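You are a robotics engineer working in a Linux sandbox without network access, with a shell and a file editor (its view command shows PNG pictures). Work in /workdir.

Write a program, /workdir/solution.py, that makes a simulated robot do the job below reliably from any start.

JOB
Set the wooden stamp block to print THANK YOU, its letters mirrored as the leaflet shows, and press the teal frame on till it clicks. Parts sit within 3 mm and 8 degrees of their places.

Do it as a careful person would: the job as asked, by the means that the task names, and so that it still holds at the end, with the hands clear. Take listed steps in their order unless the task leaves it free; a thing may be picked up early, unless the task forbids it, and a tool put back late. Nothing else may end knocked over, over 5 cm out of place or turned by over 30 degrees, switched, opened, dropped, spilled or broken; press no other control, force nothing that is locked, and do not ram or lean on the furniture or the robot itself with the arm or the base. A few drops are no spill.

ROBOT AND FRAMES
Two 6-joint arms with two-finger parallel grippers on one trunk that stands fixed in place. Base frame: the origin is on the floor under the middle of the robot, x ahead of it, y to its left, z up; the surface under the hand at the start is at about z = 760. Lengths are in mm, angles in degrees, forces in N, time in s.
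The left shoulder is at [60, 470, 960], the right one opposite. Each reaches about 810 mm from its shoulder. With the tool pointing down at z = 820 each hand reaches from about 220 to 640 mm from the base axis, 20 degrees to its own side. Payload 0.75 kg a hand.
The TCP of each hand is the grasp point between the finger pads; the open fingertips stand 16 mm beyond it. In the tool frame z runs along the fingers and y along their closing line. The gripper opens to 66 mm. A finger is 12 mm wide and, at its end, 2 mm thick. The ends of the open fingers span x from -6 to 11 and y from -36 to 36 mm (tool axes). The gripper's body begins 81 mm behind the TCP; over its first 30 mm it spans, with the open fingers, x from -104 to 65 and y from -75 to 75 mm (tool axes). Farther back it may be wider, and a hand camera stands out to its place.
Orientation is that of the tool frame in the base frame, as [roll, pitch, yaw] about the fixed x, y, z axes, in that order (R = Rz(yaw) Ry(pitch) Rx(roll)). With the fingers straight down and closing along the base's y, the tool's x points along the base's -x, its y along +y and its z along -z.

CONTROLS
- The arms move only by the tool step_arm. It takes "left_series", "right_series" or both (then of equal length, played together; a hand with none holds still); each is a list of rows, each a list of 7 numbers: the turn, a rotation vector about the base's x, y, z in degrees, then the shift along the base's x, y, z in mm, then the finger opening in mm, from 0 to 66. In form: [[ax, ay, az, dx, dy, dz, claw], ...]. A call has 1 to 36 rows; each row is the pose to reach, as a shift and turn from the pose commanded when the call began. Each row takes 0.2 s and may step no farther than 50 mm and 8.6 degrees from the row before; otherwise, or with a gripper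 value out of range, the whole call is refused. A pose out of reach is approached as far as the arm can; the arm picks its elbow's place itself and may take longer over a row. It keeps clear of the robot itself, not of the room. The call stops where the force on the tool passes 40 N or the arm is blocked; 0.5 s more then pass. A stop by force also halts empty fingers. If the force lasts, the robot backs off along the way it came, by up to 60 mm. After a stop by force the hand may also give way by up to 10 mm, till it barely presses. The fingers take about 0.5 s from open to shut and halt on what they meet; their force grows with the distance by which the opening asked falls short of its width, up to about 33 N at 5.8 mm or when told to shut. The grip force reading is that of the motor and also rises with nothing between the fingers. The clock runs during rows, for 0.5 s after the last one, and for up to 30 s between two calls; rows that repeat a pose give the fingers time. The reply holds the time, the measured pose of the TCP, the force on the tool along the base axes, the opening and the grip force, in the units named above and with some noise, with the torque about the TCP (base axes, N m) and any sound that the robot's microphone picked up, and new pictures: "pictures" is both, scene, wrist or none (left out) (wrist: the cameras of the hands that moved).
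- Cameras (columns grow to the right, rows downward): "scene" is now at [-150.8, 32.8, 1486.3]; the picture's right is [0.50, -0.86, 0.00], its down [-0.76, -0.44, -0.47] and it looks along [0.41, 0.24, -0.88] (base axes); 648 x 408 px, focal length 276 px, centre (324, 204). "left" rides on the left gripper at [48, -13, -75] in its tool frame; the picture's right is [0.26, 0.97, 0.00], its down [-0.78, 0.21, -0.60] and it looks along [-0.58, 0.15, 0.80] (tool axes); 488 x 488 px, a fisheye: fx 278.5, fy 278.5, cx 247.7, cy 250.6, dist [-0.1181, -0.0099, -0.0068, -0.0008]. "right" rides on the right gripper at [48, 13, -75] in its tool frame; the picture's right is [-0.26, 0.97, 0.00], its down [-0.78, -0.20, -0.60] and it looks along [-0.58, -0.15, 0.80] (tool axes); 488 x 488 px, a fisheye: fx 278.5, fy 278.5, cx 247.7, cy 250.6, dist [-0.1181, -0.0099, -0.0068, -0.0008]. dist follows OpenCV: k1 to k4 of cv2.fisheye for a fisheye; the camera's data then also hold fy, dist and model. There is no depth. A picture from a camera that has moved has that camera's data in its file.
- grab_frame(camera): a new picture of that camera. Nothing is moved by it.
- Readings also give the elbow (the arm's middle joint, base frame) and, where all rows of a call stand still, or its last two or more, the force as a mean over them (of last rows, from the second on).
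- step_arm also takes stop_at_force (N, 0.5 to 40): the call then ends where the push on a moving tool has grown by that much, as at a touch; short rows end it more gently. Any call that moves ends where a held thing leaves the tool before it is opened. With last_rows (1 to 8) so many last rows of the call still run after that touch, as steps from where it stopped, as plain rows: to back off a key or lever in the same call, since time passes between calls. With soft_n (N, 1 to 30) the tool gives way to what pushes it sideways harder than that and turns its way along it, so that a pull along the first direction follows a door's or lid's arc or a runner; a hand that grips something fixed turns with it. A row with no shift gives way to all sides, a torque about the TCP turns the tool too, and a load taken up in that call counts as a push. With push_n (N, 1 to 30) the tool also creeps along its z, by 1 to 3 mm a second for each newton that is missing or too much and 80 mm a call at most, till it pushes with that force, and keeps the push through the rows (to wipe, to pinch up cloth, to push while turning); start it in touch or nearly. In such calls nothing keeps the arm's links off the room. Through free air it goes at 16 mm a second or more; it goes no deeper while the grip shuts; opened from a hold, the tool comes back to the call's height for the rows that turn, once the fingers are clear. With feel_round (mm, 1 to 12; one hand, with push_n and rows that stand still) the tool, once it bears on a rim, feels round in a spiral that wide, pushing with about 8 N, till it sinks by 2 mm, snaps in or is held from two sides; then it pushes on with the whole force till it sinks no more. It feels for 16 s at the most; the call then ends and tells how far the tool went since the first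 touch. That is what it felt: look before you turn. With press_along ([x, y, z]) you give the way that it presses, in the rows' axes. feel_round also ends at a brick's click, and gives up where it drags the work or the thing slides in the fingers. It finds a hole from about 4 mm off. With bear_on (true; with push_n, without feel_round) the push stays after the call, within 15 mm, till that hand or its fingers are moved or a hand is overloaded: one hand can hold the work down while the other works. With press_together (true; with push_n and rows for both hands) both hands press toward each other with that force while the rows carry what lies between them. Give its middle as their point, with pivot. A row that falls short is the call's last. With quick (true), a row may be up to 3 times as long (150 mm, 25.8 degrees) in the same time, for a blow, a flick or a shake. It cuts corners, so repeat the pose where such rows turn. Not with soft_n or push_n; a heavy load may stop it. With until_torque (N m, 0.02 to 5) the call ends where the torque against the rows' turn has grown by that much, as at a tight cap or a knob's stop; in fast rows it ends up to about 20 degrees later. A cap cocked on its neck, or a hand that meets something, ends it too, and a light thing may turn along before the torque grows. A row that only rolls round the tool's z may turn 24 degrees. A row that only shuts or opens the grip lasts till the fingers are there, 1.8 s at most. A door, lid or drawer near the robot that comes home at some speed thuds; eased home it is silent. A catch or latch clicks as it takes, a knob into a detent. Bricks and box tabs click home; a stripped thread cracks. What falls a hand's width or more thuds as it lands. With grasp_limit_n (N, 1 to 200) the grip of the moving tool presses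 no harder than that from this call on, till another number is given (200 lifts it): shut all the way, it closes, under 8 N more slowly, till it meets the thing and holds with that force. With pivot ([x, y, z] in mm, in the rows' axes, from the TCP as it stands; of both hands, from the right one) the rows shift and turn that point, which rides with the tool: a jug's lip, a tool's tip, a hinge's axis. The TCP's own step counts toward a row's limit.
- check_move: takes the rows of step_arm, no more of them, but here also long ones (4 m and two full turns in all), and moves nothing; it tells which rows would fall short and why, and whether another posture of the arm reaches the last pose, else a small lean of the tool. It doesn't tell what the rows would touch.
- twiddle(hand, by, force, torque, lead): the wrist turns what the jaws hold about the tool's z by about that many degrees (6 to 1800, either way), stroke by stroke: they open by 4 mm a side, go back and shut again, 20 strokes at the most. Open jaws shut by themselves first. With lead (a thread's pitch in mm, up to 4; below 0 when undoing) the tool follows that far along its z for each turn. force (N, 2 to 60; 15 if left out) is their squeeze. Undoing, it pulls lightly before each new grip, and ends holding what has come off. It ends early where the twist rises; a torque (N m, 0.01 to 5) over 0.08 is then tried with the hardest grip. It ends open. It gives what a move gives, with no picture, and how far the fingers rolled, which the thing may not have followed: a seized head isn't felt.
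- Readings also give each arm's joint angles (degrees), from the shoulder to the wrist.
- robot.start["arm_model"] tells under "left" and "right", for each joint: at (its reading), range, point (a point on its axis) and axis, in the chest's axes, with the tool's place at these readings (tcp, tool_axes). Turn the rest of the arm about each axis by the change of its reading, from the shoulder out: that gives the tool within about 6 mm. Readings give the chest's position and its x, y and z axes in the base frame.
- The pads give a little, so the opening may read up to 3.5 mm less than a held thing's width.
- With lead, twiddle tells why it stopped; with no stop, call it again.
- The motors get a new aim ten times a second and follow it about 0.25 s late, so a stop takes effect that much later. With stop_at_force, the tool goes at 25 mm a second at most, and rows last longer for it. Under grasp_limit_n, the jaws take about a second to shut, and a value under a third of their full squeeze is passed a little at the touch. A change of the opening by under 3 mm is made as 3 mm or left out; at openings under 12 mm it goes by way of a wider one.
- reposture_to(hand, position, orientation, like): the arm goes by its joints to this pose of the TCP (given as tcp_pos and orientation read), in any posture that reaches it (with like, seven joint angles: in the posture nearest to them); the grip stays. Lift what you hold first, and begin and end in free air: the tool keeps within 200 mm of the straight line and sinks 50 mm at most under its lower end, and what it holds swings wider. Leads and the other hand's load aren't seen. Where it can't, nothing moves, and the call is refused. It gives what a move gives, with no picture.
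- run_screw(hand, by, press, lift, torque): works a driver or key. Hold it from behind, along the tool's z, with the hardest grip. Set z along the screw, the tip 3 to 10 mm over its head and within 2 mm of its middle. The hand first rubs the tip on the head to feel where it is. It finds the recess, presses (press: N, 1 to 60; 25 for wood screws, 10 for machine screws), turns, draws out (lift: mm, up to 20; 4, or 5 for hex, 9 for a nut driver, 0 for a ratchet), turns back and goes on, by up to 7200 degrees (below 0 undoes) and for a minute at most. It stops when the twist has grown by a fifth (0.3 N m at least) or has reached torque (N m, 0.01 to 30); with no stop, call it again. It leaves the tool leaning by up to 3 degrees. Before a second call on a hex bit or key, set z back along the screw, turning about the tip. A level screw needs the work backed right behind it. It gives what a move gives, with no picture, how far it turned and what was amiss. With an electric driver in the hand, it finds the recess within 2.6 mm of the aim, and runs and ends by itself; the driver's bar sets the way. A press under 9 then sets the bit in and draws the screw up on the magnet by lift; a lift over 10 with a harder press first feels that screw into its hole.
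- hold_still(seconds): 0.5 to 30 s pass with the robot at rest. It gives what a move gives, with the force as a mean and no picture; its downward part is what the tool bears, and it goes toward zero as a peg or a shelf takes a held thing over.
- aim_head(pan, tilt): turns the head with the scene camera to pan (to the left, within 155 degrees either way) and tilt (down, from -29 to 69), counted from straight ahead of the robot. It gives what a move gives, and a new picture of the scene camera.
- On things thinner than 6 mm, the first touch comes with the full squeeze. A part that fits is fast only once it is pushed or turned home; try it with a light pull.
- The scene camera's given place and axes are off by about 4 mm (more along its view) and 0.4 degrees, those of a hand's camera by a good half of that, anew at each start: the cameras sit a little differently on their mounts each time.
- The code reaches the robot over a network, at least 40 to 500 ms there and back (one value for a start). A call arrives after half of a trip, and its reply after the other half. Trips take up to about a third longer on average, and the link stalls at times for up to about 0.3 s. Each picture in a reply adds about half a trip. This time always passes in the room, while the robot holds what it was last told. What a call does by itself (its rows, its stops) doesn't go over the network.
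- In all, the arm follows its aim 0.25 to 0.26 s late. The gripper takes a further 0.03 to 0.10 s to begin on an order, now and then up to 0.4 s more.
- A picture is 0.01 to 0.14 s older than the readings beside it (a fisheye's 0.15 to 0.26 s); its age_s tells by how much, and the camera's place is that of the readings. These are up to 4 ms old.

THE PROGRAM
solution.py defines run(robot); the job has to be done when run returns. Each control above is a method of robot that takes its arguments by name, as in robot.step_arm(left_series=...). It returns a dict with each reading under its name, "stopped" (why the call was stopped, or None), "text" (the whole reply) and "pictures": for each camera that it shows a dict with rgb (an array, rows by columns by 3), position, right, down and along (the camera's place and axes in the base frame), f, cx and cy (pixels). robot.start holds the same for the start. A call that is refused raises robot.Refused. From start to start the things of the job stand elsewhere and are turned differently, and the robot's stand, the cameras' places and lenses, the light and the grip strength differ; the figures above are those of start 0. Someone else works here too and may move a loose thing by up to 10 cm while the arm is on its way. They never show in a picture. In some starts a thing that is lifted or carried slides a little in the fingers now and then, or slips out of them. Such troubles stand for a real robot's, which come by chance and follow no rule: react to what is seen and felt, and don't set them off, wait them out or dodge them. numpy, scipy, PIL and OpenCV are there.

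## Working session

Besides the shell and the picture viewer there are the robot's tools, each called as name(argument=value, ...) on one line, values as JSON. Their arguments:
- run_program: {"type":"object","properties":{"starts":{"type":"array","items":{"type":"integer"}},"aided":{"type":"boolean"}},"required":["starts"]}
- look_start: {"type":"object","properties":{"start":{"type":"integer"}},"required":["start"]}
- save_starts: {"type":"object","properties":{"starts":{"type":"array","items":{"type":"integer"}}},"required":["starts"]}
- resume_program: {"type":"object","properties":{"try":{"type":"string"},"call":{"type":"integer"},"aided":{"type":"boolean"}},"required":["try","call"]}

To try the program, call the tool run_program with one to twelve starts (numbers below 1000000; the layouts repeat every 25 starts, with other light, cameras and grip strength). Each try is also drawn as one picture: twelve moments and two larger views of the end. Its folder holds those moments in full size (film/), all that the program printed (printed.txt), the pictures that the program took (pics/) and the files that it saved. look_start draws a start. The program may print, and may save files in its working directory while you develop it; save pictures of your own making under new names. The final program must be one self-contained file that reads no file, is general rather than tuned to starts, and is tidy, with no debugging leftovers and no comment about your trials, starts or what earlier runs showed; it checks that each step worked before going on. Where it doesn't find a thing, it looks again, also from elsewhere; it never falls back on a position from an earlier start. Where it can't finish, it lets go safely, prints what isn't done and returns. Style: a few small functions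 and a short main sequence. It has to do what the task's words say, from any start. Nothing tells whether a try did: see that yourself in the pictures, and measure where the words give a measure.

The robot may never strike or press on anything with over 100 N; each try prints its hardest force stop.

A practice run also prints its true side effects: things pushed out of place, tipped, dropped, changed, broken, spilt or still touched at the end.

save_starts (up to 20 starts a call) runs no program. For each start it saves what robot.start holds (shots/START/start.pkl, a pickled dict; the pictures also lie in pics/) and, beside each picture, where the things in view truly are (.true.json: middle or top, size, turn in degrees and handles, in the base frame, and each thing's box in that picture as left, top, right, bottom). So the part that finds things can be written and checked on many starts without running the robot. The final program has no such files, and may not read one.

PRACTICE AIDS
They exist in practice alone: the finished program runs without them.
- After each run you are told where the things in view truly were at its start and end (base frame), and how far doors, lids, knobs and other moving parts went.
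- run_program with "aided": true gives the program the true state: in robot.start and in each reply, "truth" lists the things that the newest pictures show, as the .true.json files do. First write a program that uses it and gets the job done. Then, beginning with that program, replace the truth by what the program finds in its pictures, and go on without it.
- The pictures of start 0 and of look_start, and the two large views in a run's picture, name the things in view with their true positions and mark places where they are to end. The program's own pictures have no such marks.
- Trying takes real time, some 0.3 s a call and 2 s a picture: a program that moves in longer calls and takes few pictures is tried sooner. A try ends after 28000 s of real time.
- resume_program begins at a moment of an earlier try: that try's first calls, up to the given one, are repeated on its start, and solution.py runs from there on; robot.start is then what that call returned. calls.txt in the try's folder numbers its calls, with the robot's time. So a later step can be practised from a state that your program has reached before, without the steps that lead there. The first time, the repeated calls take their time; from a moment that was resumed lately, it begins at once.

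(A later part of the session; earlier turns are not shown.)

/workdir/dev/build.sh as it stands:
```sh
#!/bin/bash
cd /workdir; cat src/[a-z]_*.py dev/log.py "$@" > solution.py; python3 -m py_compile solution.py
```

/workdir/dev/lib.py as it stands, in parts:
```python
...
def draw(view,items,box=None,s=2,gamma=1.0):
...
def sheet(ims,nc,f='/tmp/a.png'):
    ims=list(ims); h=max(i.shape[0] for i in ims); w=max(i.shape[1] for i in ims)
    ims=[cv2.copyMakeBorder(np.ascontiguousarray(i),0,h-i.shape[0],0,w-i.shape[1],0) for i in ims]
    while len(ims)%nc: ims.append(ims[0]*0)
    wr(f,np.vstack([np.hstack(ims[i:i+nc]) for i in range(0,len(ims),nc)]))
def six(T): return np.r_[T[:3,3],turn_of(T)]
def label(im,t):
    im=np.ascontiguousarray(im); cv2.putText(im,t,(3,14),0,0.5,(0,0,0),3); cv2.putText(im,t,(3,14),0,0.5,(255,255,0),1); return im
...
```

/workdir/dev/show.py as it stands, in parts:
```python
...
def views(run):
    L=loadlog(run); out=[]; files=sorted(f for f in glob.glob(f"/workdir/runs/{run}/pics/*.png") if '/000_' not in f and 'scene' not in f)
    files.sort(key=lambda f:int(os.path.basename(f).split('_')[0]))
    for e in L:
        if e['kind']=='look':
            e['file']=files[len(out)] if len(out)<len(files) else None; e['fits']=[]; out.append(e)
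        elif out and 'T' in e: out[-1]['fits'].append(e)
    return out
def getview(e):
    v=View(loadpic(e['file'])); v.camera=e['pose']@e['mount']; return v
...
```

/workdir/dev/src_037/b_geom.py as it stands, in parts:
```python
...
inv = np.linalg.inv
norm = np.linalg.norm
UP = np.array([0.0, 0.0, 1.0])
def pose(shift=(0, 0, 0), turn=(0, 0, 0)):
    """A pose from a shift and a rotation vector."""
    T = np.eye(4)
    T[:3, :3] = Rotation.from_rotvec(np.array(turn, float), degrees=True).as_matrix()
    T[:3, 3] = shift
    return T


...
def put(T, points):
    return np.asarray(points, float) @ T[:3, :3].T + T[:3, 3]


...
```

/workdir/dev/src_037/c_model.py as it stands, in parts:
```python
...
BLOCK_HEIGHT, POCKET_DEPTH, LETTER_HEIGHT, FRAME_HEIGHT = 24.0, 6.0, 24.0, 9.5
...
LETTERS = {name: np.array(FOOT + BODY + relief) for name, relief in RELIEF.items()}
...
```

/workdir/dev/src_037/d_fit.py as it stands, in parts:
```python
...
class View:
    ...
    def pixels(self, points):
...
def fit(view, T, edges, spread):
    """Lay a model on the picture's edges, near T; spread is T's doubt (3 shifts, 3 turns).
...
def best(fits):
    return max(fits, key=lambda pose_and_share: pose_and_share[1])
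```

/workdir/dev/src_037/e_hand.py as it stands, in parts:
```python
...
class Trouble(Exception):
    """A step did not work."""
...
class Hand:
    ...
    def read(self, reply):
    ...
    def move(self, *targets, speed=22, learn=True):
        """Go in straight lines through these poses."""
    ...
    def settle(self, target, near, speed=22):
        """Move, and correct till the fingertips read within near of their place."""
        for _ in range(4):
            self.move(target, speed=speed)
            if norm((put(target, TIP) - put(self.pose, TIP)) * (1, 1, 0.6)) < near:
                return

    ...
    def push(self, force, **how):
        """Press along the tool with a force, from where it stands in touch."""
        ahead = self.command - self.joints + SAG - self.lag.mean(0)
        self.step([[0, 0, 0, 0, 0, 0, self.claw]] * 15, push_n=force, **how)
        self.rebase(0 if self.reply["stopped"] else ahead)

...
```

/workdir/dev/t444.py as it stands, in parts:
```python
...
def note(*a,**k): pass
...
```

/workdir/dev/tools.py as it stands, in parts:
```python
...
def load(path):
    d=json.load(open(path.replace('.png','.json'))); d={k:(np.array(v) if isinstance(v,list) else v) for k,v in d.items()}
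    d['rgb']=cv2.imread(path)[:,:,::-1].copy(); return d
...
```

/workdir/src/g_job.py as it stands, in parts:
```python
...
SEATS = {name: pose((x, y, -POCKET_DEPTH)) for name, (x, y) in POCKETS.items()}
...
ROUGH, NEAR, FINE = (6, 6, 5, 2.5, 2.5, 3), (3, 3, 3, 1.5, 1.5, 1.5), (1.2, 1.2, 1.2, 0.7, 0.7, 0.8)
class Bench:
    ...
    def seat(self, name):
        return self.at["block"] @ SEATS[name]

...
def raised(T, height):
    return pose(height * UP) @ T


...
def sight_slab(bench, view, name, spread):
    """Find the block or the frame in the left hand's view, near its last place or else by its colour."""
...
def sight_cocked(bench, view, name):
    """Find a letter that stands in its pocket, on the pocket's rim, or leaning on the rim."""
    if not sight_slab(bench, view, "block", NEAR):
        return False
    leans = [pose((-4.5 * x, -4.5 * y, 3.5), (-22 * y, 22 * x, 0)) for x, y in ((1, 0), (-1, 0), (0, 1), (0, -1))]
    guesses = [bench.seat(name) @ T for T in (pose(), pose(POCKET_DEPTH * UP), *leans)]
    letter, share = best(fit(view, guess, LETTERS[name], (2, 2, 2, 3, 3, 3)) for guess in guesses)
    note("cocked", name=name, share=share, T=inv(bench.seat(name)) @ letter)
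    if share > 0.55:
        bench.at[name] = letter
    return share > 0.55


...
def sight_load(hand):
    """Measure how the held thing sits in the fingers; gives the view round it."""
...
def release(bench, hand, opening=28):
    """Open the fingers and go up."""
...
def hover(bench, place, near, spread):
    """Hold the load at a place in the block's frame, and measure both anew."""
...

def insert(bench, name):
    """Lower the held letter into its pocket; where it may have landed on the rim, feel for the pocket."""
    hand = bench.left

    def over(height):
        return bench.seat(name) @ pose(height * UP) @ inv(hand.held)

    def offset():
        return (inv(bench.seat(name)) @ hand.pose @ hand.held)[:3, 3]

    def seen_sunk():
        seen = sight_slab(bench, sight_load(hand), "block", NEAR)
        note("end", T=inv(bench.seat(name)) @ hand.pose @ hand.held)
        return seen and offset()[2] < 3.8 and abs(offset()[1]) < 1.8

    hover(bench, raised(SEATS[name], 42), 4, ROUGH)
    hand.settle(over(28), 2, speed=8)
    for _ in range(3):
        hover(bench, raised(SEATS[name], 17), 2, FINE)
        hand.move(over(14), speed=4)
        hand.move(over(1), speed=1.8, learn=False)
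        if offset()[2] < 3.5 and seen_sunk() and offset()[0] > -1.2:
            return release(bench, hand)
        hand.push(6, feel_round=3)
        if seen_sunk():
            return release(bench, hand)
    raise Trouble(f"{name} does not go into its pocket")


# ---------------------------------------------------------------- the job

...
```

```bash
cd /workdir; python3 - <<'E'
import sys; sys.path.insert(0,'/workdir/dev')
from show import *
for run in sorted(glob.glob('/workdir/runs/0[1-3]*')):
    if not os.path.exists(run+'/log.pkl'): continue
    try: L=pickle.load(open(run+'/log.pkl','rb'))
    except Exception as ex: continue
    if not L or not isinstance(L[0],dict) or 'kind' not in L[0]: continue
    for i,e in enumerate(L):
        if e['kind']=='call' and 'rep' in e and 'the left tool went since the first touch' in e['rep']:
            pc=[x for x in L[:i] if x['kind']=='call'][-1]
            h=[x for x in L[:i] if x['kind']=='held']
            if not h or h[-1].get('name')=='frame': continue
            pb=[x for x in L[:i] if x['kind']=='block'][-1]; nb=[x for x in L[i:] if x['kind']=='block']
            ne=[x for x in L[i:] if x['kind']=='end']
            print(os.path.basename(run),e['call'],h[-1].get('name'),'dt',round(e['rep']['clock']-pc['rep']['clock'],1),np.array(e['rep']['left_tcp_pos'])-pc['rep']['left_tcp_pos'],'blk',six(inv(pb['T'])@nb[0]['T'])[[0,1,5]] if nb else None,'end',six(ne[0]['T']) if ne else None,str(e['rep']['the left tool went since the first touch'])[:150],str(e['rep']['stopped'])[:100])
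E
```

```text
013_start0 108 H dt 17.9 [ -1.8  -0.8  -8.4] blk [ -0.1  -1.0  -0.1] end [  0.6  -1.6   0.3   1.4  -0.8  -0.2] [-2.6, 0.5, 0.0] None
013_start0 218 N dt 4.2 [  0.0  -0.6  -8.7] blk [  0.5   0.8  -0.4] end [  1.4   0.8   0.1   0.5   0.0  -0.3] [-0.6, -0.2, -5.8] stopped in row 4 (left hand): it sank and bears again, or is held from two sides; the commanded pose
013_start0 307 Y dt 3.5 [ -0.2  -0.9 -10.1] blk [  1.0   0.5  -0.1] end [  1.9   1.0  -1.7   0.2  -0.3   0.2] [-0.4, -0.9, -5.4] stopped in row 4 (left hand): it sank and bears again, or is held from two sides; the commanded pose
013_start0 386 U dt 4.1 [ -0.9  -0.1  -8.0] blk [ -0.0  -0.3  -0.5] end [  0.4   0.5  -0.3   0.4  -0.5  -0.0] [-1.2, 0.0, -5.8] stopped in row 4 (left hand): it sank and bears again, or is held from two sides; the commanded pose
013_start1 111 H dt 8.9 [  4.0   1.0  -9.2] blk [  0.1   3.0   0.1] end [  1.7   2.5  -3.5  -0.4   0.5  -0.2] [4.3, 1.2, -6.2] stopped in row 4 (left hand): it sank and bears again, or is held from two sides; the commanded pose
013_start1 218 N dt 18.3 [  0.5  -2.1 -10.2] blk [ -0.7  -0.5   0.6] end [  0.5  -1.7  -2.5   0.2  -0.8  -0.1] [-1.0, -0.7, -0.2] None
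013_start1 312 Y dt 10.0 [ -5.1   1.4 -13.2] blk [ -4.5  -2.0  -1.5] end [ -4.3  -1.4  -1.3  -0.3  -0.5   0.3] [-6.1, 2.8, -5.3] stopped in row 4 (left hand): it sank and bears again, or is held from two sides; the commanded pose
013_start1 417 U dt 16.9 [  2.3  -0.5 -10.9] blk [  3.3  -2.2  -1.3] end [  4.2  -1.2  -1.6  -1.7  -1.9  -0.0] [-1.3, 4.9, -5.8] stopped in row 4 (left hand): it sank and bears again, or is held from two sides; the commanded pose
015_start2 303 O dt 7.2 [ -7.2   3.5  -5.7] blk [ -2.7   3.4  -0.6] end [  0.4  -0.2   0.6  -2.2  -1.8   0.4] [-7.4, 3.6, -6.0] stopped in row 15 (left hand): it sank and bears again, or is held from two sides; the commanded pos
015_start3 101 H dt 17.7 [  1.1  -0.4  -4.1] blk [  0.8   0.3  -0.3] end [  3.2   0.6  -1.6   0.6  -4.9  -0.1] [0.3, -0.1, 0.0] None
019_start23 90 H dt 17.6 [  3.5  -0.7  -3.8] blk [  0.1   3.5   0.4] end [  1.3   0.4  -0.1   0.3  -1.5   0.3] [2.8, -0.1, -0.1] None
019_start23 187 N dt 17.9 [  3.3   1.3  -5.3] blk [ -2.8   2.3   0.3] end [  1.4   0.1  -0.8   0.0  -1.8  -0.1] [2.8, 2.4, 0.0] None
019_start4 150 A dt 6.9 [ -5.9   3.2  -6.1] blk [ -2.7   2.5   0.2] end [  0.6  -0.9   0.6  -0.8  -2.7  -0.7] [-6.0, 3.1, -6.2] stopped in row 15 (left hand): it sank and bears again, or is held from two sides; the commanded pos
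019_start4 363 U dt 16.8 [  0.5   1.0  -4.1] blk [  1.0  -0.4   0.5] end [  0.7  -0.6   0.2  -2.5  -0.6  -1.1] [0.5, 1.0, -4.0] None
019_start6 373 U dt 2.4 [  0.6  -0.3  -5.9] blk [ -0.9  -0.6  -0.5] end [  3.7   0.7  -2.7   1.8  -4.6   1.0] [0.9, -0.1, -5.9] stopped in row 10 (left hand): it sank and bears again, or is held from two sides; the commanded pos
019_start7 47 T dt 5.6 [ -6.2   2.2  -6.3] blk [ -6.0  -1.4   0.9] end [  1.8  -0.5  -0.7  -0.2  -1.0  -0.7] [-6.0, 2.3, -6.1] stopped in row 15 (left hand): it sank and bears again, or is held from two sides; the commanded pos
026_start108 360 U dt 6.8 [  0.3  -1.2  -5.9] blk [ -1.5  -0.7  -0.5] end [  3.5  -0.1  -3.2  -0.4  -3.9   0.3] [0.1, -1.2, -6.1] stopped in row 15 (left hand): it sank and bears again, or is held from two sides; the commanded pos
026_start110 163 A dt 17.7 [  2.5  -3.4  -4.6] blk [  3.0  -6.0   0.6] end [  1.1  -1.0  -0.5  -1.8  -3.3   0.5] [1.8, -2.6, -4.3] None
026_start110 208 N dt 4.1 [ -0.2   0.3  -5.4] blk [  0.1  -1.8  -0.2] end [  1.4  -0.4  -1.6  -0.5  -1.8   0.2] [-0.7, 0.6, -5.3] stopped in row 15 (left hand): it sank and bears again, or is held from two sides; the commanded pos
026_start110 366 U dt 17.9 [ -3.1   0.6  -4.0] blk [ -1.2  -1.4  -0.6] end [  3.0  -0.2  -1.8  -2.2  -5.2  -0.3] [-3.0, 0.4, 0.1] None
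026_start111 288 O dt 3.1 [  1.3  -1.3  -4.9] blk [  4.0   0.4   0.4] end [  1.3   0.5  -0.4   0.7  -2.3  -0.2] [0.9, -1.1, -5.1] stopped in row 13 (left hand): it sank and bears again, or is held from two sides; the commanded pos
026_start112 279 K dt 3.9 [  0.5   0.2  -5.6] blk [  1.8  -2.2   0.3] end [  2.6   0.1  -3.1  -0.8  -2.8  -1.2] [0.2, 0.1, -5.5] stopped in row 15 (left hand): it sank and bears again, or is held from two sides; the commanded pos
026_start113 371 U dt 9.1 [ -8.9   3.6  -5.5] blk [ -4.1   2.1  -1.6] end [  1.0   0.0  -0.6  -1.6  -1.7   1.9] [-8.7, 3.5, -5.6] stopped in row 15 (left hand): it sank and bears again, or is held from two sides; the commanded pos
026_start114 48 T dt 3.9 [ -1.6   1.2  -5.2] blk [ -1.4   0.0   0.6] end [  0.9  -0.3  -1.0   0.3  -1.5  -1.6] [-1.5, 1.0, -5.3] stopped in row 15 (left hand): it sank and bears again, or is held from two sides; the commanded pos
027_start118 45 T dt 17.6 [  1.7  -0.4  -4.9] blk [  0.0   0.2   0.5] end [  2.0   0.5  -1.4   0.6   1.2  -0.3] [1.3, -0.4, -0.5] None
027_start119 47 T dt 9.3 [-10.5  -2.1  -6.0] blk [ -5.9  -1.9   0.5] end [  1.4  -4.3   4.2  -0.7  -6.3  -0.8] [-10.2, -2.1, -6.1] stopped in row 15 (left hand): it sank and bears again, or is held from two sides; the commanded pos
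027_start119 55 T dt 8.6 [ -7.8  -0.3  -5.8] blk [ -3.9  -1.1   0.7] end [  1.3  -4.3   3.9   0.9  -4.2  -1.0] [-7.5, -0.4, -6.1] stopped in row 15 (left hand): it sank and bears again, or is held from two sides; the commanded pos
027_start119 63 T dt 8.7 [-10.0   1.4  -5.7] blk [ -4.3  -1.1   0.9] end [ -0.3  -3.7   4.0  -0.0  -0.5   0.5] [-9.8, 1.2, -6.0] stopped in row 15 (left hand): it sank and bears again, or is held from two sides; the commanded pos
027_start119 122 T dt 16.8 [ -1.3  -2.6   0.2] blk [  0.2  -0.1  -0.2] end [  1.7  -2.6   9.8  -0.1  -1.5  -0.5] [-0.9, -2.9, 0.0] None
027_start119 131 T dt 9.6 [ -9.8  -1.4  -5.9] blk [ -6.1  -2.0   0.9] end [  0.3  -1.1   7.7  -1.0  -7.1  -1.1] [-9.4, -1.2, -6.1] stopped in row 15 (left hand): it sank and bears again, or is held from two sides; the commanded pos
027_start119 139 T dt 10.0 [ -2.3   4.7  -5.7] blk [  2.4   1.4   0.7] end [ -1.1   0.2   7.6  -0.8  -1.7  -0.6] [-2.2, 4.7, -6.2] stopped in row 15 (left hand): it sank and bears again, or is held from two sides; the commanded pos
027_start119 172 T dt 9.2 [ -9.4  -3.1  -5.9] blk [ -5.1  -2.5   0.5] end [  2.1  -1.3   2.0   0.2  -4.9  -1.1] [-9.4, -3.0, -6.1] stopped in row 15 (left hand): it sank and bears again, or is held from two sides; the commanded pos
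027_start120 48 T dt 17.7 [  1.7   0.4  -4.5] blk [  0.6  -0.7  -1.0] end [  2.3   0.3  -0.3   0.6  -4.6   1.8] [1.8, -0.1, -0.1] None
027_start120 207 N dt 4.0 [ -0.8   0.9  -5.7] blk [ -0.8  -0.0   0.1] end [  2.9   0.5  -2.5   1.1  -4.5   0.1] [-0.9, 0.9, -5.3] stopped in row 15 (left hand): it sank and bears again, or is held from two sides; the commanded pos
027_start120 299 Y dt 17.3 [  0.1   0.6  -4.7] blk [  2.0  -1.6  -0.7] end [  1.0   0.1  -1.1  -2.0  -0.3  -0.9] [0.4, 0.3, -4.6] None
027_start121 177 N dt 4.9 [  1.0  -0.6  -6.1] blk [ -0.8   0.4   0.1] end [  1.9   0.5  -2.2   0.7  -0.8   0.3] [0.7, -0.7, -6.0] stopped in row 15 (left hand): it sank and bears again, or is held from two sides; the commanded pos
027_start121 262 Y dt 17.6 [ -4.1  -0.4  -5.3] blk [ -3.4  -2.3  -1.2] end [  2.8   0.7  -0.7   0.8  -6.5   0.8] [-4.3, -0.5, 0.2] None
027_start121 350 U dt 3.4 [  0.8  -0.5  -6.3] blk [ -0.6   0.3  -0.6] end [  1.9  -0.0  -1.9   0.4  -1.3   1.2] [0.8, -0.4, -6.0] stopped in row 14 (left hand): it sank and bears again, or is held from two sides; the commanded pos
027_start122 151 A dt 2.0 [ -0.2  -0.1  -5.1] blk [  1.4  -0.3  -0.2] end [  0.9   0.4   0.0   0.6  -1.6   0.2] [-0.1, -0.1, -5.2] stopped in row 8 (left hand): it sank and bears again, or is held from two sides; the commanded pose
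027_start200 103 H dt 17.7 [ -3.1   0.8  -4.2] blk [ -2.1  -3.1  -0.8] end [  1.3  -0.1  -0.8   0.9  -0.8   0.2] [-2.8, 0.8, -0.2] None
027_start201 286 Y dt 17.0 [ -0.6   0.8  -5.0] blk [  1.4  -0.5  -0.8] end [  1.4  -0.3   0.0  -1.2  -2.8   0.1] [-0.3, 0.9, -4.4] None
027_start202 234 K dt 18.0 [ -0.9   0.2  -3.9] blk [ -0.4   0.2  -0.1] end [  1.6   0.1  -1.3  -0.7  -3.5  -0.0] [-0.6, 0.1, 0.0] None
027_start202 279 Y dt 5.0 [  0.4  -0.9  -5.9] blk [ -1.3  -0.2  -0.1] end [  1.1  -0.0  -1.1  -0.1  -2.1   0.1] [0.7, -0.8, -6.0] stopped in row 15 (left hand): it sank and bears again, or is held from two sides; the commanded pos
027_start202 346 U dt 17.9 [ -1.0   0.5  -5.3] blk [  0.1  -2.6  -0.3] end [  3.2  -0.3  -1.2  -3.0  -5.5  -0.5] [-1.8, 0.9, 0.2] None
027_start203 346 O dt 4.1 [ -0.7   1.0  -5.2] blk [  1.4  -0.7   0.0] end [  1.4  -0.1  -0.4  -0.0  -2.9  -0.3] [-0.8, 1.2, -5.2] stopped in row 15 (left hand): it sank and bears again, or is held from two sides; the commanded pos
027_start205 48 T dt 17.6 [  0.8   0.5  -5.4] blk [ -2.8   0.6   0.3] end [  2.9   1.3  -0.9   1.7  -3.0   1.1] [0.5, -0.3, -0.5] None
027_start205 351 U dt 17.0 [  2.4  -0.3  -5.0] blk [  0.8   6.0  -0.8] end [  0.9   0.4   0.0   2.2  -1.1   1.4] [2.2, -0.7, -5.0] None
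030_start120 203 N dt 7.5 [  3.5   2.6  -6.3] blk [  0.7  -0.0  -1.2] end [  3.6  -0.1  -3.1  -0.3  -3.8   0.7] [3.6, 2.9, -6.2] stopped in row 15 (left hand): it sank and bears again, or is held from two sides; the commanded pos
030_start120 305 Y dt 2.2 [  0.0  -0.3  -5.5] blk [  0.0  -1.8  -0.7] end [  1.8   0.0   0.1   0.6  -4.0   0.5] [0.0, -0.3, -5.2] stopped in row 8 (left hand): it sank and bears again, or is held from two sides; the commanded pose
030_start306 254 N dt 17.0 [ -1.1  -0.6  -0.4] blk [  0.6  -1.3   0.1] end [ -3.9   0.3   9.5   0.0   4.9  -0.8] [-0.9, -0.6, -0.3] None
030_start306 261 N dt 16.9 [  0.0   0.0   0.0] blk [ -0.8  -0.0  -0.0] end [  4.3  -0.9   9.1  -1.3  -0.7   0.7] [0.1, 0.1, 0.0] None
030_start306 267 N dt 16.9 [  0.6  -0.4  -0.6] blk [ -1.1  -0.6   0.1] end [  4.0  -0.9   9.1  -0.6  -1.2  -1.3] [0.6, -0.1, -0.4] None
030_start307 190 N dt 17.9 [  0.3  -0.6  -4.6] blk [ -0.4   1.3  -0.5] end [  3.8  -0.5  -3.4   0.6  -3.7   1.0] [0.2, -0.5, -0.2] None
030_start309 175 A dt 4.2 [  1.1   0.3  -5.5] blk [  0.2  -2.3   0.1] end [  2.5  -0.1  -0.6   0.0  -6.1  -0.0] [1.0, 0.4, -5.3] stopped in row 15 (left hand): it sank and bears again, or is held from two sides; the commanded pos
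030_start309 221 N dt 8.6 [ -7.5  -2.5  -5.6] blk [ -4.6   2.7  -0.3] end [  3.6  -0.8  -3.3  -2.2  -5.5  -0.8] [-7.6, -2.5, -5.6] stopped in row 15 (left hand): it sank and bears again, or is held from two sides; the commanded pos
030_start309 272 K dt 9.5 [ -7.4  -3.3  -5.8] blk [ -4.2   0.6  -0.2] end [  1.1  -0.4  -1.3  -1.1  -3.3  -0.3] [-7.5, -3.0, -5.8] stopped in row 15 (left hand): it sank and bears again, or is held from two sides; the commanded pos
030_start309 320 Y dt 6.8 [ -8.0   2.9  -6.2] blk [ -5.5   7.6  -0.4] end [  2.8   0.1  -0.6   0.6  -6.9   0.3] [-7.9, 3.0, -5.9] stopped in row 15 (left hand): it sank and bears again, or is held from two sides; the commanded pos
030_start309 405 U dt 17.0 [ -7.6   2.9  -5.4] blk [ -4.4   3.8  -1.2] end [  1.5   0.1  -0.2  -1.6  -2.3   0.0] [-7.7, 3.0, -5.6] None
030_start310 247 K dt 4.5 [ -0.1   1.5  -5.8] blk [  0.0  -0.6   0.4] end [  1.4   0.0  -1.5  -0.2  -2.5  -0.8] [-0.3, 1.1, -5.7] stopped in row 15 (left hand): it sank and bears again, or is held from two sides; the commanded pos
030_start310 291 Y dt 6.8 [ -3.6   3.7  -6.2] blk [ -0.9   1.8   0.2] end [  2.6   0.2  -0.7  -0.4  -6.0  -0.3] [-4.4, 3.8, -6.0] stopped in row 15 (left hand): it sank and bears again, or is held from two sides; the commanded pos
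030_start310 368 U dt 17.6 [  1.6  -1.3  -0.7] blk [ -3.1  -0.1  -1.7] end [  0.9  -5.3   4.7  -1.7  -0.4   1.0] [0.9, -1.0, -0.7] None
030_start311 89 H dt 7.0 [ -6.7   1.7  -5.6] blk [ -2.5  -2.6   0.6] end [  3.0   0.4  -1.7   1.3  -4.8   0.3] [-7.2, 2.0, -5.6] stopped in row 15 (left hand): it sank and bears again, or is held from two sides; the commanded pos
030_start311 191 N dt 3.2 [  0.0  -1.0  -5.6] blk [ -1.1   0.5  -0.1] end [  3.2   0.6  -2.6   0.3  -4.0   0.4] [0.2, -1.0, -6.0] stopped in row 13 (left hand): it sank and bears again, or is held from two sides; the commanded pos
030_start312 294 O dt 7.2 [ -6.3   2.5  -6.0] blk [ -1.5   2.1  -0.1] end [  0.5  -0.5   0.8  -1.2  -1.1   0.1] [-6.8, 2.9, -5.9] stopped in row 15 (left hand): it sank and bears again, or is held from two sides; the commanded pos
030_start314 45 T dt 17.9 [  3.3  -0.5  -5.6] blk [  3.0  -2.8  -0.4] end [  1.4  -1.0  -0.8  -1.0  -1.7   1.3] [2.0, 0.5, -0.3] None
030_start314 337 U dt 17.4 [  2.2  -0.3  -4.5] blk [  1.9  -2.3  -0.4] end [  1.2  -1.1  -0.1  -2.3  -1.6   0.8] [1.7, -0.3, -4.2] None
031_start306 93 H dt 9.3 [ -9.4   0.1  -6.3] blk [ -6.6  -2.3   1.2] end [  3.7  -0.2  -2.6   0.1  -6.1  -1.4] [-10.4, 1.4, -5.5] stopped in row 15 (left hand): it sank and bears again, or is held from two sides; the commanded pos
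031_start316 135 A dt 2.2 [  0.1  -0.4  -5.3] blk [  0.9  -0.0  -0.1] end [  1.4  -0.2  -1.4   0.3  -1.9  -0.5] [0.3, -0.2, -5.2] stopped in row 9 (left hand): it sank and bears again, or is held from two sides; the commanded pose
031_start316 229 K dt 16.8 [  4.6   0.3  -4.2] blk [  3.2  -2.9  -0.2] end [ -0.3  -0.4   0.7  -1.9   5.3  -1.2] [4.0, -0.1, -4.3] None
031_start316 340 U dt 6.2 [ -1.4   1.7  -5.8] blk [  3.1   1.0  -1.2] end [ -3.8  -0.4   2.7   0.5   7.0   0.6] [-1.5, 1.5, -6.0] stopped in row 15 (left hand): it sank and bears again, or is held from two sides; the commanded pos
031_start316 347 U dt 6.3 [ -7.8   2.7  -5.7] blk [ -3.6   2.0  -1.9] end [ -4.0  -0.9   3.5   0.1   6.5   0.6] [-7.6, 2.9, -5.9] stopped in row 15 (left hand): it sank and bears again, or is held from two sides; the commanded pos
031_start317 81 H dt 6.3 [ -5.4   4.3  -6.1] blk [ -0.3  -3.5  -0.6] end [  1.0   1.0   0.0   1.7  -0.7   1.0] [-5.7, 4.4, -5.9] stopped in row 15 (left hand): it sank and bears again, or is held from two sides; the commanded pos
031_start320 105 H dt 17.1 [ -0.1   0.8  -4.0] blk [  1.8  -0.8   0.1] end [  1.3   0.1  -1.1  -1.8  -1.9   0.3] [-0.2, 0.9, -4.0] None
031_start320 163 A dt 17.3 [  1.7  -0.2  -3.5] blk [  1.5  -2.2  -0.3] end [  0.7  -0.6  -0.1  -0.9  -1.2  -0.2] [0.6, 0.0, 0.0] None
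031_start320 298 Y dt 6.8 [ -7.3   2.7  -5.9] blk [ -1.2   2.8   0.2] end [  0.7  -0.1  -0.3  -1.1  -1.8   0.2] [-8.3, 3.3, -6.0] stopped in row 15 (left hand): it sank and bears again, or is held from two sides; the commanded pos
031_start322 91 H dt 17.9 [  1.1   0.6  -3.7] blk [  1.5   1.4   0.3] end [  2.8   0.8  -1.9   1.6  -5.2   0.2] [1.4, 0.2, -0.1] None
031_start322 150 A dt 6.4 [ -8.3   1.5  -6.2] blk [ -3.7  -1.4   1.1] end [  2.4   0.2   0.0   0.6  -5.1  -0.9] [-8.1, 1.8, -6.0] stopped in row 15 (left hand): it sank and bears again, or is held from two sides; the commanded pos
031_start322 271 K dt 5.9 [ -5.6   2.8  -5.4] blk [ -3.4  -0.2   0.1] end [  1.2   0.3  -1.1   0.1  -2.8   0.1] [-5.6, 2.9, -5.4] stopped in row 15 (left hand): it sank and bears again, or is held from two sides; the commanded pos
031_start323 94 H dt 17.7 [ -0.9  -1.9  -5.1] blk [  2.0   0.2   0.2] end [  0.7   0.4   0.3   1.6   1.2  -0.1] [-1.0, -1.4, -3.8] None
031_start325 148 A dt 5.8 [ -6.5   4.0  -5.5] blk [ -1.2  -4.0   0.7] end [  0.6   0.7   1.1   2.0  -1.8   0.0] [-6.9, 4.1, -5.7] stopped in row 15 (left hand): it sank and bears again, or is held from two sides; the commanded pos
031_start325 190 N dt 3.7 [  0.4  -0.8  -5.1] blk [  1.2   2.0  -0.9] end [  1.0   0.8  -0.3   1.7  -1.2   1.1] [0.3, -0.8, -5.2] stopped in row 15 (left hand): it sank and bears again, or is held from two sides; the commanded pos
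031_start325 343 U dt 17.0 [  1.4  -0.4  -3.6] blk [  1.1   3.3  -0.1] end [  0.6   0.1   0.6   1.5  -1.2   0.7] [1.1, -0.4, -3.8] NoneTraceback (most recent call last):
  File "<stdin>", line 15, in <module>
KeyError: 'clock'
```

```bash
cd /workdir; python3 - <<'E'
p='src/g_job.py'; s=open(p).read()
a=s.index('def insert(bench, name):'); b=s.index('# ---------------------------------------------------------------- the job')
s=s[:a]+'''def insert(bench, name):
    """Lower the held letter into its pocket, and let go only once it is felt and seen to have sunk."""
    hand = bench.left

    def over(height):
        return bench.seat(name) @ pose(height * UP) @ inv(hand.held)

    hover(bench, raised(SEATS[name], 42), 4, ROUGH)
    hand.settle(over(28), 2, speed=8)
    for _ in range(3):
        hover(bench, raised(SEATS[name], 17), 2, FINE)
        hand.move(over(14), speed=4)
        hand.move(over(1), speed=1.8, learn=False)
        hand.push(6, feel_round=3)
        seen = sight_slab(bench, sight_load(hand), "block", NEAR)
        _, across, height = (inv(bench.seat(name)) @ hand.pose @ hand.held)[:3, 3]
        note("end", T=inv(bench.seat(name)) @ hand.pose @ hand.held)
        if seen and height < 3.8 and abs(across) < 1.8:
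            return release(bench, hand)
    raise Trouble(f"{name} does not go into its pocket")


'''+s[b:]
s=s.replace('''    leans = [pose((-4.5 * x, -4.5 * y, 3.5), (-22 * y, 22 * x, 0)) for x, y in ((1, 0), (-1, 0), (0, 1), (0, -1))]
    guesses = [bench.seat(name) @ T for T in (pose(), pose(POCKET_DEPTH * UP), *leans)]
''','''    leans = [pose((-4.5 * x, -4.5 * y, 3.5 * norm((x, y))), (-21 * y, 21 * x, 0)) for x, y in product((0, 1, -1), repeat=2)]
    guesses = [bench.seat(name) @ T for T in (pose(POCKET_DEPTH * UP), *leans)]
''')
open(p,'w').write(s)
E
cat > dev/ck2.py <<'E'
import sys; sys.path.insert(0,'/workdir/dev')
from show import *
ims=[]
for run in sys.argv[1:]:
    n=0
    for e in views(run):
        c=[f for f in e['fits'] if f['kind']=='cocked']; b=[f for f in e['fits'] if f['kind']=='block']
        if c and e['file'] and n<7:
            n+=1; v=getview(e); name=c[0]['name']; seat=b[-1]['T']@SEATS[name]; p=v.pixels(put(seat,(0,0,10))).astype(int)
            leans = [pose((-4.5 * x, -4.5 * y, 3.5 * norm((x, y))), (-21 * y, 21 * x, 0)) for x, y in product((0, 1, -1), repeat=2)]
            T,s=best(fit(v,seat@g,LETTERS[name],(2,2,2,3,3,3)) for g in (pose(6*UP),*leans))
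            print(run,e['call'],name,round(s,2),six(inv(seat)@T))
            ims.append(label(draw(v,[(T,LETTERS[name])],(p[0]-55,p[1]-55,p[0]+55,p[1]+55),2),f"{run[-3:]} {e['call']} {name} {s:.2f}"))
sheet(ims,7)
E
python3 dev/ck2.py 038_start444 038_start441 038_start327; awk 'length>120' src/*.py
```

```text
038_start444 103 H 0.71 [ -6.2   0.4   3.9   1.1  27.4  -0.9]
038_start444 105 H 0.74 [ -6.5  -0.1   4.3  -0.3  29.2  -1.0]
038_start444 177 A 0.74 [ -0.0   5.1   3.6  25.2  -1.1  -0.3]
038_start444 179 A 0.67 [  0.6   4.5   2.0  22.4   0.1  -1.0]
038_start444 249 N 0.69 [  1.1  -4.4   3.2 -23.3  -3.3   0.1]
038_start444 251 N 0.62 [  0.4  -4.6   1.8 -23.0   1.0   0.2]
038_start444 317 K 0.37 [ -1.5   1.8   5.1   6.1  -1.9   1.1]
038_start441 108 H 0.72 [ -4.4  -1.3   5.9 -16.0  29.7   8.2]
038_start441 115 H 0.71 [ -4.4  -1.2   5.7 -16.4  30.1   7.0]
038_start441 122 H 0.73 [ -4.5  -1.2   6.3 -16.2  29.8   7.8]
038_start441 129 H 0.71 [ -4.6  -1.2   6.1 -16.2  29.8   7.2]
038_start441 136 H 0.72 [ -4.6  -1.2   6.1 -16.0  29.8   7.4]
038_start441 143 H 0.73 [ -4.5  -1.2   6.1 -16.4  29.7   7.7]
038_start441 177 H 0.73 [ -4.5  -1.1   5.7 -16.5  29.6   7.0]
038_start327 115 H 0.81 [ -5.5  -0.9   4.7  -1.6  24.5   0.1]
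038_start327 117 H 0.81 [ -5.1  -0.6   3.8  -0.9  25.0   0.6]
038_start327 196 A 0.4 [  4.6  -1.9   7.8   0.5  -0.2   0.4]
038_start327 227 A 0.46 [  3.1  -0.1   7.3   3.7  21.2  -0.2]
038_start327 258 A 0.47 [  3.2  -0.2   6.8   2.9  21.4  -0.3]
038_start327 289 A 0.44 [  3.3  -1.7   6.2  -0.4  21.8   0.1]
038_start327 320 A 0.4 [  4.5  -1.8   8.1   0.1  -1.2   0.5]
    leans = [pose((-4.5 * x, -4.5 * y, 3.5 * norm((x, y))), (-21 * y, 21 * x, 0)) for x, y in product((0, 1, -1), repeat=2)]
```

```bash
cd /workdir; python3 - <<'E'
p='src/g_job.py'; s=open(p).read()
s=s.replace('''    leans = [pose((-4.5 * x, -4.5 * y, 3.5 * norm((x, y))), (-21 * y, 21 * x, 0)) for x, y in product((0, 1, -1), repeat=2)]
''','''    leans = [pose((-4.5 * x, -4.5 * y, 3.5 * norm((x, y))), (-21 * y, 21 * x, 0))
             for x, y in product((0, 1, -1), repeat=2)]
''')
open(p,'w').write(s)
E
dev/build.sh
```

```text
(no output)
```

run_program(starts=[444,525,526,527,528,529,530,531,532,533,534,535])

```text
start 444: the program ran to its end; ended at 880 s after 435 calls; force stops 0; side effects: none; picture: runs/039_start444/film.png
truly, at the start (base frame, mm): wooden stamp block middle [400.0, 163.0, 772.0], turned 153.0 degrees; letter a block middle [470.0, 22.0, 776.0], turned -90.0 degrees; letter h block middle [470.0, -26.0, 776.0], turned -90.0 degrees; letter k block middle [470.0, -74.0, 776.0], turned -90.0 degrees; letter n block middle [470.0, -122.0, 776.0], turned -90.0 degrees; letter o block middle [420.0, 22.0, 776.0], turned -90.0 degrees; letter t block middle [420.0, -26.0, 776.0], turned -90.0 degrees; letter u block middle [420.0, -74.0, 776.0], turned -90.0 degrees; letter y block middle [420.0, -122.0, 776.0], turned -90.0 degrees; teal keeper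 frame middle [387.0, 367.0, 770.0], turned 135.0 degrees; green type tray middle [445.0, -50.0, 765.0], turned -90.0 degrees; scalloped lunch box front wall middle [363.0, -452.0, 913.0], turned to 71.9 degrees (shut 0.0, open 90.0); scalloped lunch box right front flap middle [272.0, -487.0, 899.0], turned to 82.6 degrees (shut 0.0, open 90.0); lid stamp leaflet middle [776.0, 279.0, 896.0], turned -83.0 degrees; scalloped lunch box middle [365.0, -503.0, 820.0], turned -178.0 degrees; scalloped lunch box right wall middle [265.0, -529.0, 845.0], turned to 69.4 degrees (shut 0.0, open 90.0)
truly, at the end (base frame, mm): wooden stamp block middle [395.0, 165.0, 772.0], turned 150.0 degrees; letter a block middle [408.0, 188.0, 790.0], turned -30.0 degrees; letter h block middle [426.0, 177.0, 790.0], turned -30.0 degrees; letter k block middle [372.0, 208.0, 790.0], turned -30.0 degrees; letter n block middle [390.0, 198.0, 790.0], turned -30.0 degrees; letter o block middle [382.0, 143.0, 790.0], turned -30.0 degrees; letter t block middle [444.0, 166.0, 790.0], turned -30.0 degrees; letter u block middle [363.0, 153.0, 790.0], turned -30.0 degrees; letter y block middle [400.0, 132.0, 790.0], turned -30.0 degrees; teal keeper frame middle [395.0, 165.0, 788.0], turned 150.0 degrees; scalloped lunch box front wall middle [363.0, -452.0, 913.0], turned to 71.9 degrees (shut 0.0, open 90.0); scalloped lunch box right front flap middle [272.0, -487.0, 899.0], turned to 82.6 degrees (shut 0.0, open 90.0); scalloped lunch box middle [365.0, -503.0, 820.0], turned -178.0 degrees; scalloped lunch box right wall middle [265.0, -529.0, 845.0], turned to 69.4 degrees (shut 0.0, open 90.0); green type tray middle [445.0, -50.0, 765.0], turned -90.0 degrees; rubber stamp middle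 [605.0, -395.0, 799.0], turned -82.0 degrees
truly, parts that move: scalloped lunch box front wall turns from 0 (shut) to 90 (open) degrees: 71.9 at the start, 71.9 to 71.9 on the way, 71.9 at the end; scalloped lunch box right front flap turns from 0 (shut) to 90 (open) degrees: 82.6 at the start, 82.6 to 82.6 on the way, 82.6 at the end; scalloped lunch box right wall turns from 0 (shut) to 90 (open) degrees: 69.4 at the start, 69.4 to 69.4 on the way, 69.4 at the end; scalloped lunch box left front flap turns from 0 (shut) to 90 (open) degrees: 82.5 at the start, 82.5 to 82.5 on the way, 82.5 at the end; scalloped lunch box left wall turns from 0 (shut) to 90 (open) degrees: 69 at the start, 69 to 69 on the way, 69 at the end; scalloped lunch box back wall turns from 0 (shut) to 90 (open) degrees: 57.3 at the start, 57.3 to 57.3 on the way, 57.3 at the end
Mishap: T was not where it had been.
The frame has clicked home.
cpu 13

start 525: the program ran to its end; ended at 847 s after 420 calls; force stops 0; side effects: none; picture: runs/039_start525/film.png
truly, at the start (base frame, mm): wooden stamp block middle [437.0, 171.0, 772.0], turned -90.0 degrees; letter a block middle [470.0, 22.0, 776.0], turned -90.0 degrees; letter h block middle [470.0, -26.0, 776.0], turned -90.0 degrees; letter k block middle [470.0, -74.0, 776.0], turned -90.0 degrees; letter n block middle [470.0, -122.0, 776.0], turned -90.0 degrees; letter o block middle [420.0, 22.0, 776.0], turned -90.0 degrees; letter t block middle [420.0, -26.0, 776.0], turned -90.0 degrees; letter u block middle [420.0, -74.0, 776.0], turned -90.0 degrees; letter y block middle [420.0, -122.0, 776.0], turned -90.0 degrees; teal keeper frame middle [369.0, 420.0, 770.0], turned 148.0 degrees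; green type tray middle [445.0, -50.0, 765.0], turned -90.0 degrees; scalloped lunch box front wall middle [363.0, -452.0, 913.0], turned to 71.9 degrees (shut 0.0, open 90.0); scalloped lunch box right front flap middle [272.0, -487.0, 899.0], turned to 82.6 degrees (shut 0.0, open 90.0); scalloped lunch box left front flap middle [457.0, -479.0, 900.0], turned to 82.5 degrees (shut 0.0, open 90.0); scalloped lunch box middle [365.0, -503.0, 820.0], turned -178.0 degrees; scalloped lunch box right wall middle [265.0, -529.0, 845.0], turned to 69.4 degrees (shut 0.0, open 90.0)
truly, at the end (base frame, mm): wooden stamp block middle [439.0, 171.0, 772.0], turned -92.0 degrees; letter a block middle [465.0, 170.0, 790.0], turned -92.0 degrees; letter h block middle [465.0, 149.0, 790.0], turned -92.0 degrees; letter k block middle [467.0, 212.0, 790.0], turned -92.0 degrees; letter n block middle [466.0, 191.0, 790.0], turned -92.0 degrees; letter o block middle [413.0, 172.0, 790.0], turned -92.0 degrees; letter t block middle [464.0, 128.0, 790.0], turned -92.0 degrees; letter u block middle [414.0, 192.0, 790.0], turned -92.0 degrees; letter y block middle [413.0, 151.0, 790.0], turned -92.0 degrees; teal keeper frame middle [439.0, 171.0, 788.0], turned 88.0 degrees; scalloped lunch box front wall middle [363.0, -452.0, 913.0], turned to 71.9 degrees (shut 0.0, open 90.0); scalloped lunch box right front flap middle [272.0, -487.0, 899.0], turned to 82.6 degrees (shut 0.0, open 90.0); scalloped lunch box middle [365.0, -503.0, 820.0], turned -178.0 degrees; scalloped lunch box right wall middle [265.0, -529.0, 845.0], turned to 69.4 degrees (shut 0.0, open 90.0); scalloped lunch box left wall middle [468.0, -521.0, 845.0], turned to 69.0 degrees (shut 0.0, open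 90.0); green type tray middle [445.0, -50.0, 765.0], turned -90.0 degrees
truly, parts that move: scalloped lunch box front wall turns from 0 (shut) to 90 (open) degrees: 71.9 at the start, 71.9 to 71.9 on the way, 71.9 at the end; scalloped lunch box right front flap turns from 0 (shut) to 90 (open) degrees: 82.6 at the start, 82.6 to 82.6 on the way, 82.6 at the end; scalloped lunch box left front flap turns from 0 (shut) to 90 (open) degrees: 82.5 at the start, 82.5 to 82.5 on the way, 82.5 at the end; scalloped lunch box right wall turns from 0 (shut) to 90 (open) degrees: 69.4 at the start, 69.4 to 69.4 on the way, 69.4 at the end; scalloped lunch box left wall turns from 0 (shut) to 90 (open) degrees: 69 at the start, 69 to 69 on the way, 69 at the end
The frame has clicked home.
cpu 15

start 526: the program ran to its end; ended at 905 s after 431 calls; force stops 0; side effects: none; picture: runs/039_start526/film.png
truly, at the start (base frame, mm): wooden stamp block middle [396.0, 110.0, 772.0], turned -8.0 degrees; letter a block middle [470.0, -28.0, 776.0], turned -90.0 degrees; letter h block middle [470.0, -76.0, 776.0], turned -90.0 degrees; letter k block middle [470.0, -124.0, 776.0], turned -90.0 degrees; letter n block middle [470.0, -172.0, 776.0], turned -90.0 degrees; letter o block middle [420.0, -28.0, 776.0], turned -90.0 degrees; letter t block middle [420.0, -76.0, 776.0], turned -90.0 degrees; letter u block middle [420.0, -124.0, 776.0], turned -90.0 degrees; letter y block middle [420.0, -172.0, 776.0], turned -90.0 degrees; teal keeper frame middle [399.0, 288.0, 770.0], turned -8.0 degrees; green type tray middle [445.0, -100.0, 765.0], turned -90.0 degrees; scalloped lunch box front wall middle [363.0, -502.0, 913.0], turned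 to 71.9 degrees (shut 0.0, open 90.0); scalloped lunch box right front flap middle [272.0, -537.0, 899.0], turned to 82.6 degrees (shut 0.0, open 90.0); scalloped lunch box left front flap middle [456.0, -529.0, 900.0], turned to 82.5 degrees (shut 0.0, open 90.0); scalloped lunch box middle [365.0, -553.0, 820.0], turned -178.0 degrees
truly, at the end (base frame, mm): wooden stamp block middle [396.0, 105.0, 772.0], turned -10.0 degrees; letter a block middle [400.0, 131.0, 790.0], turned -10.0 degrees; letter k block middle [359.0, 138.0, 790.0], turned -10.0 degrees; letter n block middle [380.0, 134.0, 790.0], turned -10.0 degrees; letter o block middle [392.0, 80.0, 790.0], turned -10.0 degrees; letter t block middle [442.0, 123.0, 790.0], turned -10.0 degrees; letter u block middle [371.0, 84.0, 790.0], turned -10.0 degrees; letter y block middle [412.0, 76.0, 790.0], turned -10.0 degrees; teal keeper frame middle [396.0, 105.0, 788.0], turned -10.0 degrees; scalloped lunch box front wall middle [363.0, -502.0, 913.0], turned to 71.9 degrees (shut 0.0, open 90.0); scalloped lunch box right front flap middle [272.0, -537.0, 899.0], turned to 82.6 degrees (shut 0.0, open 90.0); green type tray middle [445.0, -100.0, 765.0], turned -90.0 degrees; scalloped lunch box middle [365.0, -553.0, 820.0], turned -178.0 degrees; scalloped lunch box right wall middle [265.0, -579.0, 845.0], turned to 69.4 degrees (shut 0.0, open 90.0); scalloped lunch box left wall middle [468.0, -571.0, 845.0], turned to 69.0 degrees (shut 0.0, open 90.0); rubber stamp middle [605.0, -445.0, 799.0], turned -82.0 degrees
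truly, parts that move: scalloped lunch box front wall turns from 0 (shut) to 90 (open) degrees: 71.9 at the start, 71.9 to 71.9 on the way, 71.9 at the end; scalloped lunch box right front flap turns from 0 (shut) to 90 (open) degrees: 82.6 at the start, 82.6 to 82.6 on the way, 82.6 at the end; scalloped lunch box left front flap turns from 0 (shut) to 90 (open) degrees: 82.5 at the start, 82.5 to 82.5 on the way, 82.5 at the end; scalloped lunch box right wall turns from 0 (shut) to 90 (open) degrees: 69.4 at the start, 69.4 to 69.4 on the way, 69.4 at the end; scalloped lunch box left wall turns from 0 (shut) to 90 (open) degrees: 69 at the start, 69 to 69 on the way, 69 at the end
The frame has clicked home.
cpu 13

start 527: the program ran to its end; ended at 1060 s after 449 calls; force stops 0; side effects: none; picture: runs/039_start527/film.png
truly, at the start (base frame, mm): wooden stamp block middle [444.0, 159.0, 772.0], turned 19.0 degrees; letter a block middle [470.0, 22.0, 776.0], turned -90.0 degrees; letter h block middle [470.0, -26.0, 776.0], turned -90.0 degrees; letter k block middle [470.0, -74.0, 776.0], turned -90.0 degrees; letter n block middle [470.0, -122.0, 776.0], turned -90.0 degrees; letter o block middle [420.0, 22.0, 776.0], turned -90.0 degrees; letter t block middle [420.0, -26.0, 776.0], turned -90.0 degrees; letter u block middle [420.0, -74.0, 776.0], turned -90.0 degrees; letter y block middle [420.0, -122.0, 776.0], turned -90.0 degrees; teal keeper frame middle [476.0, 348.0, 773.0], turned 129.0 degrees; green type tray middle [445.0, -50.0, 765.0], turned -90.0 degrees; scalloped lunch box front wall middle [363.0, -452.0, 913.0], turned to 71.9 degrees (shut 0.0, open 90.0); scalloped lunch box right front flap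 middle [272.0, -487.0, 899.0], turned to 82.6 degrees (shut 0.0, open 90.0); lid stamp leaflet middle [767.0, 276.0, 896.0], turned -89.0 degrees; scalloped lunch box middle [365.0, -503.0, 820.0], turned -178.0 degrees; scalloped lunch box right wall middle [265.0, -529.0, 845.0], turned to 69.4 degrees (shut 0.0, open 90.0)
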